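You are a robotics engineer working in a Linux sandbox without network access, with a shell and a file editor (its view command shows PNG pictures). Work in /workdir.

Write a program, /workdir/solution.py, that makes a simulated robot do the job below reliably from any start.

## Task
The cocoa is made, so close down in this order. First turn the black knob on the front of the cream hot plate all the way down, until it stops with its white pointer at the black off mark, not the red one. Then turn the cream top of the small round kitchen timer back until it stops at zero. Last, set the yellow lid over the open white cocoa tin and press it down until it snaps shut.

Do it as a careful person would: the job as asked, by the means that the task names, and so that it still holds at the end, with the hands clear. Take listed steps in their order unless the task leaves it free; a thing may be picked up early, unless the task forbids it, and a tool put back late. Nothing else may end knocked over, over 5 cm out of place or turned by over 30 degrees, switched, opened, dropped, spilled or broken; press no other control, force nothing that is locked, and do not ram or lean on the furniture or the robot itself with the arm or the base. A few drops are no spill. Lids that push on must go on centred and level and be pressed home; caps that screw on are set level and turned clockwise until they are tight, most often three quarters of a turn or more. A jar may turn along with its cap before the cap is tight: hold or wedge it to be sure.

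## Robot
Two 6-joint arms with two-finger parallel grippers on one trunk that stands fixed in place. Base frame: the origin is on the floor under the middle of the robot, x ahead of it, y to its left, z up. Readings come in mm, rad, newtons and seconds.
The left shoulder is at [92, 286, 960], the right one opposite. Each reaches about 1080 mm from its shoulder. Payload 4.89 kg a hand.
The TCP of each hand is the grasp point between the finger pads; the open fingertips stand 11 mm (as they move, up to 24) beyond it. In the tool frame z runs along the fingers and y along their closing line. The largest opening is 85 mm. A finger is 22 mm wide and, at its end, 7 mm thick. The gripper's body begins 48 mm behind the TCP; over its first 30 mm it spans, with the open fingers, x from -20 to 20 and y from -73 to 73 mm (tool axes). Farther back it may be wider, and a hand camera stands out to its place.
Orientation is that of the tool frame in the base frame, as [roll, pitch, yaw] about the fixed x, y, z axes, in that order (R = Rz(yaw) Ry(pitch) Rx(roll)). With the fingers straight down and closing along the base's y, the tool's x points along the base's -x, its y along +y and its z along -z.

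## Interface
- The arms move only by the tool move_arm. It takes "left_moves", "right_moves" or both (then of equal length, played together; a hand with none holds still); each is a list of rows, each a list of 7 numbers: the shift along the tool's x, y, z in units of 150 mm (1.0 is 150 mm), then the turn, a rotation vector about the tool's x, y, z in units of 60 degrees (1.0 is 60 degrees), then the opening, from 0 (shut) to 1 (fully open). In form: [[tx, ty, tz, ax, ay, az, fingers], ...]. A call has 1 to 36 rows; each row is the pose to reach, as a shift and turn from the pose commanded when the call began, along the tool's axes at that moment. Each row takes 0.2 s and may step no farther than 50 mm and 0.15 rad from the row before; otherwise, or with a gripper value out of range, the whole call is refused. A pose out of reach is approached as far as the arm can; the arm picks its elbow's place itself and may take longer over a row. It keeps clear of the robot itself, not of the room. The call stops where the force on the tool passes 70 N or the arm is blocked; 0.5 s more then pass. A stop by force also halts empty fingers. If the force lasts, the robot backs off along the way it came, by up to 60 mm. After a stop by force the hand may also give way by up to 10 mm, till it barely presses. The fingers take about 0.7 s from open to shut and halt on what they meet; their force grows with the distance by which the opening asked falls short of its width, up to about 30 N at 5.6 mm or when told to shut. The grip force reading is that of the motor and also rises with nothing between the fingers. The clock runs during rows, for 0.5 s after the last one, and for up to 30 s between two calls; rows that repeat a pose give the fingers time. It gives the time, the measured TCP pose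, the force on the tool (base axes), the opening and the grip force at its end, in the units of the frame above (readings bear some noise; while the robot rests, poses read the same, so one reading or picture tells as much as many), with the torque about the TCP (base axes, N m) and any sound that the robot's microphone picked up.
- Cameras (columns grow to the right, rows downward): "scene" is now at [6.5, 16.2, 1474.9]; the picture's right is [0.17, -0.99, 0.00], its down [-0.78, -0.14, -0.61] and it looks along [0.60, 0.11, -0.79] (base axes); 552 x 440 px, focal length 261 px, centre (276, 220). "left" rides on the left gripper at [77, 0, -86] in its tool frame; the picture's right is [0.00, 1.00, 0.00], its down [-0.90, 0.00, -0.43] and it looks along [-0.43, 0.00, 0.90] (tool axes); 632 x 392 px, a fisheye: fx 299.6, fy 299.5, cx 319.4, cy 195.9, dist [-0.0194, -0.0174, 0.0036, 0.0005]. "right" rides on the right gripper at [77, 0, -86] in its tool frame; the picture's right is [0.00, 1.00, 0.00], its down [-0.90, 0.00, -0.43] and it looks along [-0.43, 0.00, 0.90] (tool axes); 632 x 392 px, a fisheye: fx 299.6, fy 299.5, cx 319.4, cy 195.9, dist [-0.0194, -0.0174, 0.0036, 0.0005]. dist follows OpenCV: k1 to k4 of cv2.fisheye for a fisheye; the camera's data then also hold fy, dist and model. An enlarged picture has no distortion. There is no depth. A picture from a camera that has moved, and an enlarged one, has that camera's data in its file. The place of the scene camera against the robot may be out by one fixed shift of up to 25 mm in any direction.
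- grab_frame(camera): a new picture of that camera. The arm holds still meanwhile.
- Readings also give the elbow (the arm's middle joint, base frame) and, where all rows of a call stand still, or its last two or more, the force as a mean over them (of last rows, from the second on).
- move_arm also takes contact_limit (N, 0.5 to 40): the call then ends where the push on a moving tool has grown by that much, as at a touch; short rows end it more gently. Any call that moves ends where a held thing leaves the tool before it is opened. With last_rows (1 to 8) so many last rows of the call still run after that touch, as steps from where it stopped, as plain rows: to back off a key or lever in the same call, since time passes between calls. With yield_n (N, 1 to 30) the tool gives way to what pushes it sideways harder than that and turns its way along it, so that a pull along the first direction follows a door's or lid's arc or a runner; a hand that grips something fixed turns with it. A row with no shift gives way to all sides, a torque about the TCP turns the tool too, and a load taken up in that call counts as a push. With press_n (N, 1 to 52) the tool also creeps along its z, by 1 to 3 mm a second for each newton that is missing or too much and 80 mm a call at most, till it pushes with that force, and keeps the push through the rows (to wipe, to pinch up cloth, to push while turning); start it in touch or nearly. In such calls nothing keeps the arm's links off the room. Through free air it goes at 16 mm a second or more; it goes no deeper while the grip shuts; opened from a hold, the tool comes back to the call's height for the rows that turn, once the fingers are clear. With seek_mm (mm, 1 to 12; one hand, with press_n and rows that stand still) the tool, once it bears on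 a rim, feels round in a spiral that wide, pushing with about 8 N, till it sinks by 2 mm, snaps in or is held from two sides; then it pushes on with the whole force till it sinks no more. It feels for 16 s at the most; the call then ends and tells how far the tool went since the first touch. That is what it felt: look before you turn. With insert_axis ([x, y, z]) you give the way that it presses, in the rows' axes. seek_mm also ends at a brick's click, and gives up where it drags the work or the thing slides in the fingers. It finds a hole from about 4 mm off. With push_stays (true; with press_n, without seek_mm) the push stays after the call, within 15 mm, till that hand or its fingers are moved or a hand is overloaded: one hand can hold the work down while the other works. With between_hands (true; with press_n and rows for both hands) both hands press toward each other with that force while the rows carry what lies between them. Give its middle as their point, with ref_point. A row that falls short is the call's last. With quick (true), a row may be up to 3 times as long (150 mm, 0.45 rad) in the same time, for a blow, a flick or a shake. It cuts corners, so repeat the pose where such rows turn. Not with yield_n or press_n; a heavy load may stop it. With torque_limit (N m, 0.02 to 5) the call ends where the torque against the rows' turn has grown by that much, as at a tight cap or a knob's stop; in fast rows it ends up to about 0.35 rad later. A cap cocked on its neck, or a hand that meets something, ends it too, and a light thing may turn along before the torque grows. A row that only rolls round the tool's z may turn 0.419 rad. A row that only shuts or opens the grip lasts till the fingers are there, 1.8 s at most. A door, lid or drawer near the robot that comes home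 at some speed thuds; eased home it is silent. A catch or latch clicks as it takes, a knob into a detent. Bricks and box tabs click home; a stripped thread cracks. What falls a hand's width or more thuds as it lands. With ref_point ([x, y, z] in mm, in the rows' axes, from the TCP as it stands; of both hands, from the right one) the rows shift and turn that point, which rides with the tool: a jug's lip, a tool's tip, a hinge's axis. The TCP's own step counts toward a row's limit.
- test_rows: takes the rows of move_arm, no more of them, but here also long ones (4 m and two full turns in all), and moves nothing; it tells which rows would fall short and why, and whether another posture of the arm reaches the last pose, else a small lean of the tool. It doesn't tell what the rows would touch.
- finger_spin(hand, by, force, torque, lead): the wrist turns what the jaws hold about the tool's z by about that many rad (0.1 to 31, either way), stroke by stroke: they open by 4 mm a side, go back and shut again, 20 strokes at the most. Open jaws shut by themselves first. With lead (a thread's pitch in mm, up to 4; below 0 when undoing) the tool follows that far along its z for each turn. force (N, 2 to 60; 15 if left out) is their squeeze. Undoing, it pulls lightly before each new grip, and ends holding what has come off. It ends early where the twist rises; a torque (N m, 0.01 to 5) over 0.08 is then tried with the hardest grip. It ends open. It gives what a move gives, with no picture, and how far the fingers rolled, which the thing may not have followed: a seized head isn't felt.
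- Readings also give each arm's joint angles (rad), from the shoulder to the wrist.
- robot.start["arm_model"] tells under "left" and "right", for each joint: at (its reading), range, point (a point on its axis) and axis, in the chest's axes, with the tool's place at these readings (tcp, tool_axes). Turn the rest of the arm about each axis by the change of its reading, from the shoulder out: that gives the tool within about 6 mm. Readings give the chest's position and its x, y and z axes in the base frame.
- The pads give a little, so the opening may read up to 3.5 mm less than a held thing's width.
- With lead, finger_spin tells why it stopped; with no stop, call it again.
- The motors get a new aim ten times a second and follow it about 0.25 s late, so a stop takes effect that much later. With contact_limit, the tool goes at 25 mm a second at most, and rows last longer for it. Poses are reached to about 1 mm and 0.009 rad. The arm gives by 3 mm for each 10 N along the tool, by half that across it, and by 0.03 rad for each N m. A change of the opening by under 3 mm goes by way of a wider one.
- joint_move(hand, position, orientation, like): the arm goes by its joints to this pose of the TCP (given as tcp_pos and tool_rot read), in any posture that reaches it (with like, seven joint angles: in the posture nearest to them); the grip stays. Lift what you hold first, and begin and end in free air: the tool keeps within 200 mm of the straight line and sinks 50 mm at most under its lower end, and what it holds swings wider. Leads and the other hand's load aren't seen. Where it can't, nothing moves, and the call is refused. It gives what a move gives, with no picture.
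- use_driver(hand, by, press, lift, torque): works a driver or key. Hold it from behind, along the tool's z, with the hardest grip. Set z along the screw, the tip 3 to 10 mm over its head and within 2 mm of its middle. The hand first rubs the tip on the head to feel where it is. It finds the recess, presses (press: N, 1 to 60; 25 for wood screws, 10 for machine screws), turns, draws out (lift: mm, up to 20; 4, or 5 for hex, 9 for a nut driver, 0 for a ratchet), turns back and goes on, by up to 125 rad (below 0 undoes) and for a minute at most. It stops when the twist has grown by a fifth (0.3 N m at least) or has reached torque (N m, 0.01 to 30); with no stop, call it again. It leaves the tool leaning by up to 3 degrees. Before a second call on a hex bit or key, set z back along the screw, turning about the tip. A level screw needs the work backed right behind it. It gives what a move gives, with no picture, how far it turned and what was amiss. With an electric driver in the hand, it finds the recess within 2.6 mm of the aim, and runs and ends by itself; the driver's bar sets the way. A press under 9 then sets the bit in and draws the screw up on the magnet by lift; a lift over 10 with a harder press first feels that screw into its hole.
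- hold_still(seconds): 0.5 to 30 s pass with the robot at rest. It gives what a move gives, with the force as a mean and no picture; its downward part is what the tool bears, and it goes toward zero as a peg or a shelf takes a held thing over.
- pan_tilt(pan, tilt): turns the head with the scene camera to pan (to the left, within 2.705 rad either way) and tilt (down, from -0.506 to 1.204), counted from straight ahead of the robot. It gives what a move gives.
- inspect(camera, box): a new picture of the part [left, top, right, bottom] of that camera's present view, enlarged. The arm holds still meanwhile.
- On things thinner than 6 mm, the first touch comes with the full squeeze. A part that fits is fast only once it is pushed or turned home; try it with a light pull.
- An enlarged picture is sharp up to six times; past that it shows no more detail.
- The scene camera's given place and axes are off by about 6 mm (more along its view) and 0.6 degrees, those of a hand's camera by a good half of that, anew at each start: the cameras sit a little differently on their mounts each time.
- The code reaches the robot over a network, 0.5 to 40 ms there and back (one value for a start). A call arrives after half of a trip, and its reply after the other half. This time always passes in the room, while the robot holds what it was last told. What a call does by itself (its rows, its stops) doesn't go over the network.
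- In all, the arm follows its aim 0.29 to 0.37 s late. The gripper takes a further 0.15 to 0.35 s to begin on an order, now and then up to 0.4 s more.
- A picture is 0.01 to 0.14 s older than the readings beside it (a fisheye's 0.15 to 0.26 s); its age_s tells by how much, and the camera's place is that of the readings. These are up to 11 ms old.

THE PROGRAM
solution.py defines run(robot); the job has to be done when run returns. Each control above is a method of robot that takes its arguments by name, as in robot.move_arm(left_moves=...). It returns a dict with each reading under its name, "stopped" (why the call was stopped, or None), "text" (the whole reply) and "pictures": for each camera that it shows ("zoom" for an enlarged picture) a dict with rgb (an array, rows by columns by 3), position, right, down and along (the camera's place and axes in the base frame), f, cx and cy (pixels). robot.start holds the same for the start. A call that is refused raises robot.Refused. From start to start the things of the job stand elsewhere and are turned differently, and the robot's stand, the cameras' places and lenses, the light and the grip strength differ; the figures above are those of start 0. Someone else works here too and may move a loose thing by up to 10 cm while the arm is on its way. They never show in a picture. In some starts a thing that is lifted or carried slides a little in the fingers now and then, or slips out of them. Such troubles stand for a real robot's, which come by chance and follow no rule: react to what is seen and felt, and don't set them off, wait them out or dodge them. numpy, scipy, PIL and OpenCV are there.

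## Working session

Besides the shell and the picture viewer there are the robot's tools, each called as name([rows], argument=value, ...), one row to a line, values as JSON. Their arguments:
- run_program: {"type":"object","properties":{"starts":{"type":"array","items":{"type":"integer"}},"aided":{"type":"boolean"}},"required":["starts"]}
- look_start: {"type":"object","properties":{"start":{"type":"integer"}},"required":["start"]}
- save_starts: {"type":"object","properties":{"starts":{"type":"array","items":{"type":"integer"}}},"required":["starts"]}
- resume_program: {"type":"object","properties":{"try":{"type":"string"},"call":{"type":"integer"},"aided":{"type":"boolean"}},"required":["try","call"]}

Start 0 reads:
time_s: 0.0
left_tcp_pos: [648.4, 420.2, 1058.0]
left_tool_rot: [3.141, 0.0, -3.141]
left_contact_force: [-1.0, 0.1, 0.0]
left_moment: [0.0, 0.02, 0.02]
left_width: 85.2
left_grip_force: 0.0
left_joint angles: [-0.23, 0.209, 0.0, 1.557, 1.765, 1.571, -0.23]
left_elbow: [146.1, 429.8, 1374.5]
right_tcp_pos: [410.0, -567.2, 1150.7]
right_tool_rot: [-3.142, 0.0, -3.142]
right_contact_force: [0.4, 0.2, -0.3]
right_moment: [-0.01, 0.0, -0.01]
right_width: 85.1
right_grip_force: 0.0
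right_joint angles: [-0.759, -0.325, 0.0, 1.819, 1.494, 1.571, -0.759]
right_elbow: [-33.9, -323.5, 1360.6]
chest position: [0.1, 0.1, 960.1]
chest axes: [[1.0, -0.0002, 0.0], [0.0002, 1.0, 0.0], [0.0, 0.0, 1.0]]
head pan, tilt: [0.173, 0.909]
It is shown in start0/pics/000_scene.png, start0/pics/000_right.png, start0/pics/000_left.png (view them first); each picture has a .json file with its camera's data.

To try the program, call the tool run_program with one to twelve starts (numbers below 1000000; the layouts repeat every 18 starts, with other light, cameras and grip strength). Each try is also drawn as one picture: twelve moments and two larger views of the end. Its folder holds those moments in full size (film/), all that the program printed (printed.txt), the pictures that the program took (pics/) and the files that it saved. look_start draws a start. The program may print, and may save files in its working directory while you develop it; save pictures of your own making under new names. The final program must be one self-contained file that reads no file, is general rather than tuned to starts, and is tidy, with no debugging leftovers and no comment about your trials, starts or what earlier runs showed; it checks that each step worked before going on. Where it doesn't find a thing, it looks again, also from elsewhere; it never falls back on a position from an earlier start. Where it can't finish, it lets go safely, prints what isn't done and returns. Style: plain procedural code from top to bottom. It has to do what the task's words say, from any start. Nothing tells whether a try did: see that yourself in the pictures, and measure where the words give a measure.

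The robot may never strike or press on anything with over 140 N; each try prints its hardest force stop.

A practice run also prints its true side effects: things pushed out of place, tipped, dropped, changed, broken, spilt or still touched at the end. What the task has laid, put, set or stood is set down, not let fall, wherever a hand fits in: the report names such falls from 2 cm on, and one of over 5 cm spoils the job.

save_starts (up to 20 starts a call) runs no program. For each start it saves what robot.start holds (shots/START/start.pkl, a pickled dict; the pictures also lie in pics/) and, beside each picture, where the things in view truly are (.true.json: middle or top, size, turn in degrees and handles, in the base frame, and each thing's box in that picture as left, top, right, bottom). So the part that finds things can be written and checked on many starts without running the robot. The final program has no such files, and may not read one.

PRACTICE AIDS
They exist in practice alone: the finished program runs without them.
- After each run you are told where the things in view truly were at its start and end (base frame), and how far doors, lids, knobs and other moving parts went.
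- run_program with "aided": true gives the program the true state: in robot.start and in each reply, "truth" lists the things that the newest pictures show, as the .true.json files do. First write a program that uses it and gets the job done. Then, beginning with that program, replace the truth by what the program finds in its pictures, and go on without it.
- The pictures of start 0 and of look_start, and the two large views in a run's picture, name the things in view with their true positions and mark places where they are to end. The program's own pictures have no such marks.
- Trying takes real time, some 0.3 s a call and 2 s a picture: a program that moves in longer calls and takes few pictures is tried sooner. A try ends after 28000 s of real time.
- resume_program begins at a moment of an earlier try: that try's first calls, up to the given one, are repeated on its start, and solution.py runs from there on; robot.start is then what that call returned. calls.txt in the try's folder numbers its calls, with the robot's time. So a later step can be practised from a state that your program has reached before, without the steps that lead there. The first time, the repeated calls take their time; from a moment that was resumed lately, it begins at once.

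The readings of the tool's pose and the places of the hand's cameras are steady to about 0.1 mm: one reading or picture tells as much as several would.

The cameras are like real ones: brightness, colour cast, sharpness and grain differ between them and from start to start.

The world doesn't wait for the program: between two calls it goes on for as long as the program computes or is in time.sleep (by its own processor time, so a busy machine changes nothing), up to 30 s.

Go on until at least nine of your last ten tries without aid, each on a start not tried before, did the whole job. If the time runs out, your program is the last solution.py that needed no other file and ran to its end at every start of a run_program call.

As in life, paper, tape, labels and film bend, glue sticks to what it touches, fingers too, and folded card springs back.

```bash
cd /workdir; ls -laR . | head -50; cat start0/pics/*.json; nproc; python3 -V; python3 -c "import cv2, scipy, numpy; print(cv2.__version__, scipy.__version__, numpy.__version__)"
```

```text
.:
total 16
drwxr-xr-x  4 agent agent 4096 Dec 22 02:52 .
drwxr-xr-x 22 root  root  4096 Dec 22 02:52 ..
drwxr-xr-x  2 agent agent 4096 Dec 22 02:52 pics
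drwxr-xr-x  3 agent agent 4096 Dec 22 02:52 start0

./pics:
total 8
drwxr-xr-x 2 agent agent 4096 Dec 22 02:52 .
drwxr-xr-x 4 agent agent 4096 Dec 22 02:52 ..

./start0:
total 12
drwxr-xr-x 3 agent agent 4096 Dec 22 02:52 .
drwxr-xr-x 4 agent agent 4096 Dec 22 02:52 ..
drwxr-xr-x 2 agent agent 4096 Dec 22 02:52 pics

./start0/pics:
total 976
drwxr-xr-x 2 agent agent   4096 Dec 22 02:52 .
drwxr-xr-x 3 agent agent   4096 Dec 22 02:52 ..
-rw-r--r-- 1 agent agent    270 Jan  1  1970 000_left.json
-rw-r--r-- 1 agent agent 304133 Jan  1  1970 000_left.png
-rw-r--r-- 1 agent agent    271 Jan  1  1970 000_right.json
-rw-r--r-- 1 agent agent 315740 Jan  1  1970 000_right.png
-rw-r--r-- 1 agent agent    193 Jan  1  1970 000_scene.json
-rw-r--r-- 1 agent agent 348583 Jan  1  1970 000_scene.png
{"position": [572.8, 420.2, 1143.6], "right": [-0.0001, 1.0, -0.0008], "down": [0.902, 0.0003, 0.4317], "along": [0.4317, -0.0006, -0.902], "f": 299.6, "cx": 319.4, "cy": 195.9, "fy": 299.5, "dist": [-0.0194, -0.0174, 0.0036, 0.0005], "model": "fisheye", "age_s": 0.167}{"position": [333.8, -566.5, 1237.4], "right": [-0.0005, 1.0, -0.0013], "down": [0.9019, 0.0009, 0.432], "along": [0.432, -0.0009, -0.9019], "f": 299.6, "cx": 319.4, "cy": 195.9, "fy": 299.5, "dist": [-0.0194, -0.0174, 0.0036, 0.0005], "model": "fisheye", "age_s": 0.216}{"position": [6.5, 16.2, 1474.9], "right": [0.1715, -0.9852, 0.0], "down": [-0.7778, -0.1354, -0.6137], "along": [0.6047, 0.1053, -0.7895], "f": 261.3, "cx": 276.0, "cy": 220.0, "age_s": 0.116}2
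Python 3.13.15
4.12.0 1.16.1 2.3.5
```

View /workdir/start0/pics/000_scene.png

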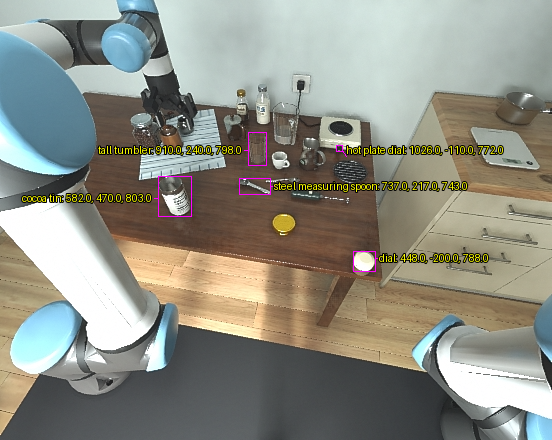

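View /workdir/start0/pics/000_left.png

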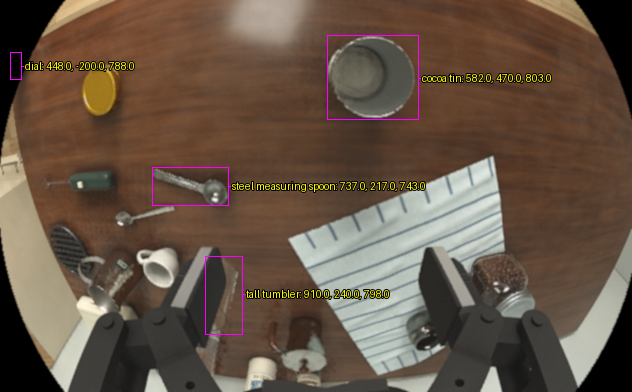

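View /workdir/start0/pics/000_right.png

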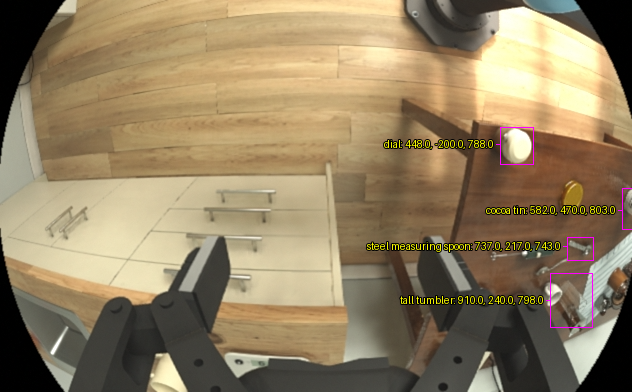

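save_starts(starts=[0,1,2,3,4,5,6,7,8,9,10,11,12,13,14,15,16,17])

```text
shots/0: start.pkl, pics/000_scene.true.json, pics/000_right.true.json, pics/000_left.true.json
shots/1: start.pkl, pics/000_scene.true.json, pics/000_right.true.json, pics/000_left.true.json
shots/2: start.pkl, pics/000_scene.true.json, pics/000_right.true.json, pics/000_left.true.json
shots/3: start.pkl, pics/000_scene.true.json, pics/000_right.true.json, pics/000_left.true.json
shots/4: start.pkl, pics/000_scene.true.json, pics/000_right.true.json, pics/000_left.true.json
shots/5: start.pkl, pics/000_scene.true.json, pics/000_right.true.json, pics/000_left.true.json
shots/6: start.pkl, pics/000_scene.true.json, pics/000_right.true.json, pics/000_left.true.json
shots/7: start.pkl, pics/000_scene.true.json, pics/000_right.true.json, pics/000_left.true.json
shots/8: start.pkl, pics/000_scene.true.json, pics/000_right.true.json, pics/000_left.true.json
shots/9: start.pkl, pics/000_scene.true.json, pics/000_right.true.json, pics/000_left.true.json
shots/10: start.pkl, pics/000_scene.true.json, pics/000_right.true.json, pics/000_left.true.json
shots/11: start.pkl, pics/000_scene.true.json, pics/000_right.true.json, pics/000_left.true.json
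shots/12: start.pkl, pics/000_scene.true.json, pics/000_right.true.json, pics/000_left.true.json
shots/13: start.pkl, pics/000_scene.true.json, pics/000_right.true.json, pics/000_left.true.json
shots/14: start.pkl, pics/000_scene.true.json, pics/000_right.true.json, pics/000_left.true.json
shots/15: start.pkl, pics/000_scene.true.json, pics/000_right.true.json, pics/000_left.true.json
shots/16: start.pkl, pics/000_scene.true.json, pics/000_right.true.json, pics/000_left.true.json
shots/17: start.pkl, pics/000_scene.true.json, pics/000_right.true.json, pics/000_left.true.json
```

look_start(start=1)

```text
time_s: 0.0
left_tcp_pos: [518.9, 389.1, 1011.2]
left_tool_rot: [3.142, 0.0, 3.142]
left_contact_force: [0.1, -0.2, 0.3]
left_moment: [-0.02, 0.02, 0.02]
left_width: 85.3
left_grip_force: 0.0
left_joint angles: [-0.229, -0.07, 0.0, 1.981, 1.911, 1.571, -0.229]
left_elbow: [34.7, 404.7, 1382.9]
right_tcp_pos: [546.0, -125.6, 1094.7]
right_tool_rot: [3.14, 0.002, 3.142]
right_contact_force: [0.0, 0.1, 0.7]
right_moment: [-0.04, 0.03, -0.01]
right_width: 85.2
right_grip_force: 0.3
right_joint angles: [0.305, 0.147, 0.0, 1.536, 1.684, 1.569, 0.307]
right_elbow: [114.8, -395.2, 1382.4]
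chest position: [0.2, -0.0, 960.0]
chest axes: [[1.0, -0.0002, 0.0], [0.0002, 1.0, 0.0], [0.0, 0.0, 1.0]]
head pan, tilt: [0.26, 0.815]
pictures: runs/002_start1/pics/000_scene.png, runs/002_start1/pics/000_right.png, runs/002_start1/pics/000_left.png
```

```bash
cd /workdir; ls shots/0 shots/0/pics; cat shots/0/pics/000_scene.true.json; echo; python3 -c "
import pickle
d=pickle.load(open('shots/0/start.pkl','rb'))
for k,v in d.items():
    if k=='pictures':
        for c,p in v.items():
            print(c,{a:(b if a!='rgb' else b.shape) for a,b in p.items()})
    else: print(k,':',v)
"
```

```text
shots/0:
pics
start.pkl

shots/0/pics:
000_left.json
000_left.png
000_left.true.json
000_right.json
000_right.png
000_right.true.json
000_scene.json
000_scene.png
000_scene.true.json
{"time_s": 0.0, "things": [{"name": "hot plate dial", "centre": [1026.0, -110.0, 772.0], "handles": [[1023.0, -110.0, 772.0]], "moves": "turns", "axis": [-1.0, 0.0, 0.0], "pivot": [1039.0, -110.0, 772.0], "now": -70.0, "shut_open": [-170.0, 0.0], "box": [336, 145, 342, 151]}, {"name": "dial", "centre": [448.0, -200.0, 788.0], "moves": "turns", "axis": [0.0, 0.0, -1.0], "pivot": [448.0, -200.0, 779.0], "now": 89.1, "shut_open": [0.0, 355.0], "box": [353, 251, 375, 271]}, {"name": "cocoa tin", "centre": [582.0, 470.0, 803.0], "size": [78.0, 78.0, 126.0], "yaw": 93.0, "tilt": 0, "foot_top_z": [740.0, 866.0], "box": [158, 176, 191, 216]}, {"name": "steel measuring spoon", "centre": [737.0, 217.0, 743.0], "size": [139.0, 42.0, 16.0], "yaw": 75.0, "tilt": 7, "foot_top_z": [726.0, 759.0], "box": [239, 178, 270, 194]}, {"name": "tall tumbler", "centre": [910.0, 240.0, 798.0], "size": [78.0, 76.0, 115.0], "yaw": -90.0, "tilt": 0, "foot_top_z": [740.0, 855.0], "box": [248, 132, 266, 165]}]}
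stopped : None
text : time_s: 0.0
left_tcp_pos: [648.4, 420.2, 1058.0]
left_tool_rot: [3.141, 0.0, -3.141]
left_contact_force: [-1.0, 0.1, 0.0]
left_moment: [0.0, 0.02, 0.02]
left_width: 85.2
left_grip_force: 0.0
left_joint angles: [-0.23, 0.209, 0.0, 1.557, 1.765, 1.571, -0.23]
left_elbow: [146.1, 429.8, 1374.5]
right_tcp_pos: [410.0, -567.2, 1150.7]
right_tool_rot: [-3.142, 0.0, -3.142]
right_contact_force: [0.4, 0.2, -0.3]
right_moment: [-0.01, 0.0, -0.01]
right_width: 85.1
right_grip_force: 0.0
right_joint angles: [-0.759, -0.325, 0.0, 1.819, 1.494, 1.571, -0.759]
right_elbow: [-33.9, -323.5, 1360.6]
chest position: [0.1, 0.1, 960.1]
chest axes: [[1.0, -0.0002, 0.0], [0.0002, 1.0, 0.0], [0.0, 0.0, 1.0]]
head pan, tilt: [0.173, 0.909]
time_s : 0.0
left_tcp_pos : [648.4, 420.2, 1058.0]
left_tool_rot : [3.141, 0.0, -3.141]
left_contact_force : [-1.0, 0.1, 0.0]
left_moment : [0.0, 0.02, 0.02]
left_width : 85.2
left_grip_force : 0.0
left_joint angles : [-0.23, 0.209, 0.0, 1.557, 1.765, 1.571, -0.23]
left_elbow : [146.1, 429.8, 1374.5]
right_tcp_pos : [410.0, -567.2, 1150.7]
right_tool_rot : [-3.142, 0.0, -3.142]
right_contact_force : [0.4, 0.2, -0.3]
right_moment : [-0.01, 0.0, -0.01]
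right_width : 85.1
right_grip_force : 0.0
right_joint angles : [-0.759, -0.325, 0.0, 1.819, 1.494, 1.571, -0.759]
right_elbow : [-33.9, -323.5, 1360.6]
chest position : [0.1, 0.1, 960.1]
chest axes : [[1.0, -0.0002, 0.0], [0.0002, 1.0, 0.0], [0.0, 0.0, 1.0]]
head pan, tilt : [0.173, 0.909]
scene {'position': array([   6.5,   16.2, 1474.9]), 'right': array([ 0.1715, -0.9852,  0.    ]), 'down': array([-0.7778, -0.1354, -0.6137]), 'along': array([ 0.6047,  0.1053, -0.7895]), 'f': 261.3, 'cx': 276.0, 'cy': 220.0, 'age_s': 0.116, 'rgb': (440, 552, 3)}
right {'position': array([ 333.8, -566.5, 1237.4]), 'right': array([-5.0e-04,  1.0e+00, -1.3e-03]), 'down': array([9.019e-01, 9.000e-04, 4.320e-01]), 'along': array([ 4.320e-01, -9.000e-04, -9.019e-01]), 'f': 299.6, 'cx': 319.4, 'cy': 195.9, 'fy': 299.5, 'dist': array([-0.0194, -0.0174,  0.0036,  0.0005]), 'model': 'fisheye', 'age_s': 0.216, 'rgb': (392, 632, 3)}
left {'position': array([ 572.8,  420.2, 1143.6]), 'right': array([-1.e-04,  1.e+00, -8.e-04]), 'down': array([9.020e-01, 3.000e-04, 4.317e-01]), 'along': array([ 4.317e-01, -6.000e-04, -9.020e-01]), 'f': 299.6, 'cx': 319.4, 'cy': 195.9, 'fy': 299.5, 'dist': array([-0.0194, -0.0174,  0.0036,  0.0005]), 'model': 'fisheye', 'age_s': 0.167, 'rgb': (392, 632, 3)}
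arm_model : {'left': {'at': [-0.23038, 0.20909, 0.0, 1.55614, 1.76505, 1.5708, -0.23073], 'range': [[-2.96706, 2.96706], [-1.65806, 1.95477], [0.0, 0.0], [0.03491, 2.86234], [-1.15192, 4.76475], [-2.96706, 2.96706], [-3.05433, 3.05433]], 'point': [[60.0, 420.0, 0.0], [91.5, 285.6, 0.0], [91.5, 285.6, 0.0], [147.5, 433.3, 415.7], [522.0, 521.2, 340.0], [551.0, 397.5, 340.0], [648.3, 420.4, 240.0]], 'axis': [[0.0, 0.0, -1.0], [-0.2284, 0.9736, 0.0], [0.0, 0.0, 0.0], [-0.2284, 0.9736, 0.0], [0.2284, -0.9736, 0.0], [0.9736, 0.2284, -0.0001], [0.0001, 0.0001, 1.0]], 'slides': [False, False, False, False, False, False, False], 'tcp': [648.3, 420.3, 98.0], 'tool_axes': [[-1.0, 0.0002, 0.0001], [0.0002, 1.0, -0.0001], [-0.0001, -0.0001, -1.0]]}, 'right': {'at': [-0.75835, -0.32498, 0.0, 1.81916, 1.4947, 1.57097, -0.75852], 'range': [[-2.96706, 2.96706], [-1.65806, 1.95477], [0.0, 0.0], [0.03491, 2.86234], [-1.15192, 4.76475], [-2.96706, 2.96706], [-3.05433, 3.05433]], 'point': [[60.0, -420.0, 0.0], [154.9, -319.8, 0.0], [154.9, -319.8, 0.0], [-33.7, -321.6, 402.8], [250.0, -590.4, 432.8], [337.4, -498.2, 432.8], [410.0, -567.0, 332.8]], 'axis': [[0.0, 0.0, 1.0], [0.6878, 0.7259, 0.0], [0.0, 0.0, 0.0], [0.6878, 0.7259, 0.0], [-0.6878, -0.7259, 0.0], [-0.7259, 0.6878, -0.0006], [0.0003, -0.0006, -1.0]], 'slides': [False, False, False, False, False, False, False], 'tcp': [410.1, -567.1, 190.8], 'tool_axes': [[-1.0, -0.0002, -0.0003], [-0.0002, 1.0, -0.0006], [0.0003, -0.0006, -1.0]]}}
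```

```bash
cd /workdir; mkdir -p tmp; python3 -c "
from PIL import Image, ImageDraw
import pickle
for g in range(3):
    W=Image.new('RGB',(552*3,440*2))
    for i in range(6):
        s=g*6+i
        d=pickle.load(open(f'shots/{s}/start.pkl','rb'))
        im=Image.fromarray(d['pictures']['scene']['rgb']).resize((552,440))
        ImageDraw.Draw(im).text((5,5),str(s),fill=(255,0,0))
        W.paste(im,((i%3)*552,(i//3)*440))
    W.save(f'tmp/ov{g}.png')
"
```

```text
(no output)
```

View /workdir/tmp/ov0.png

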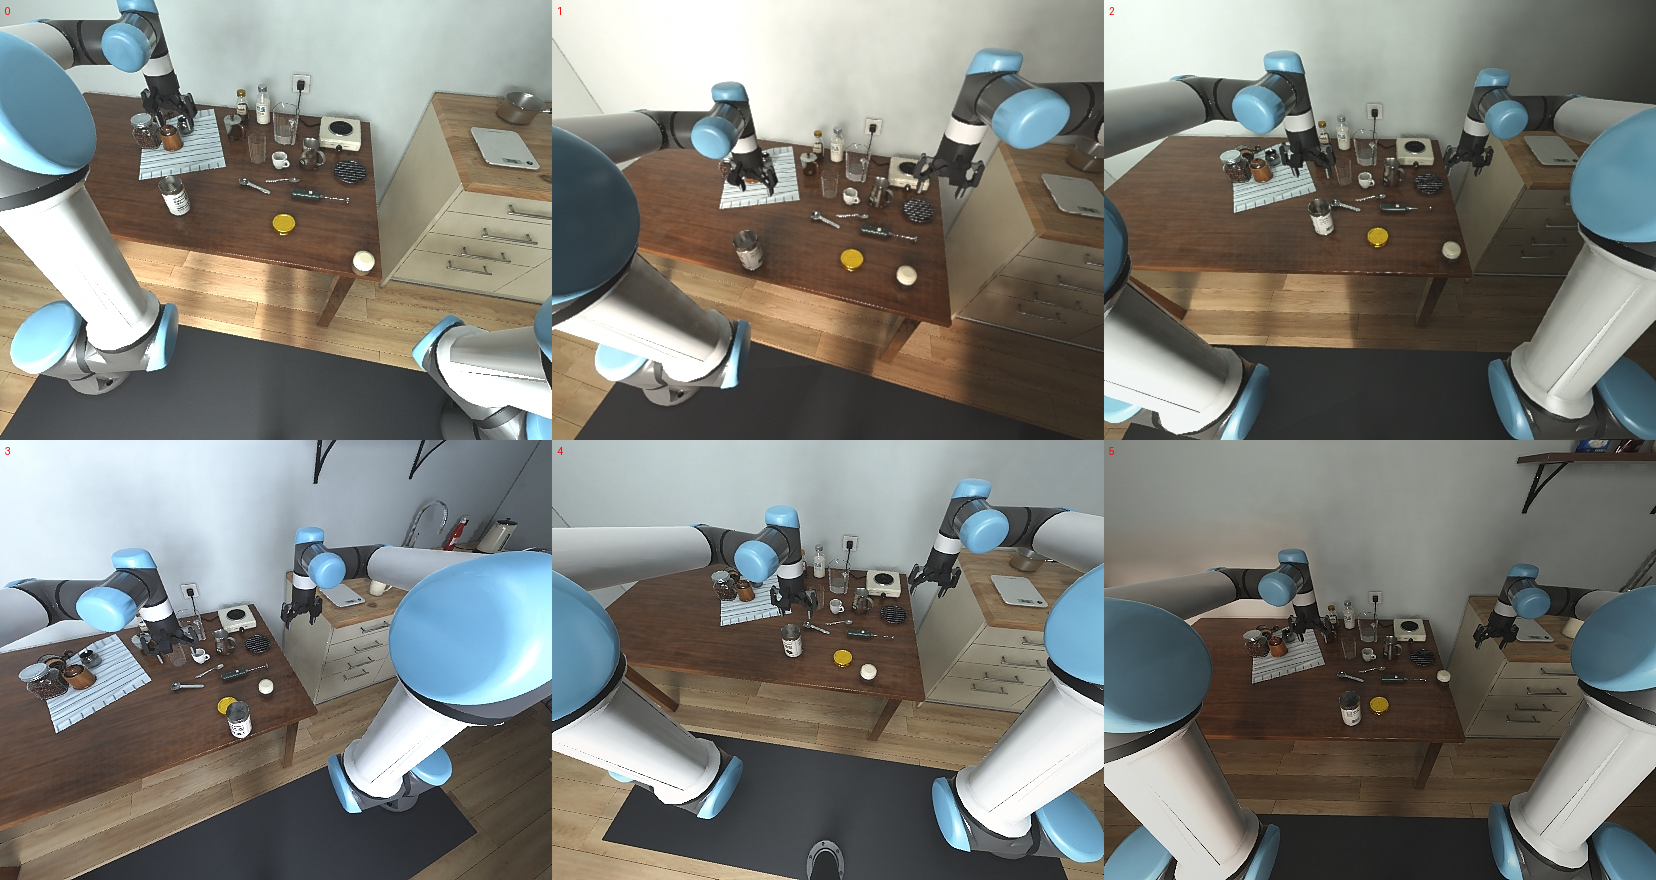

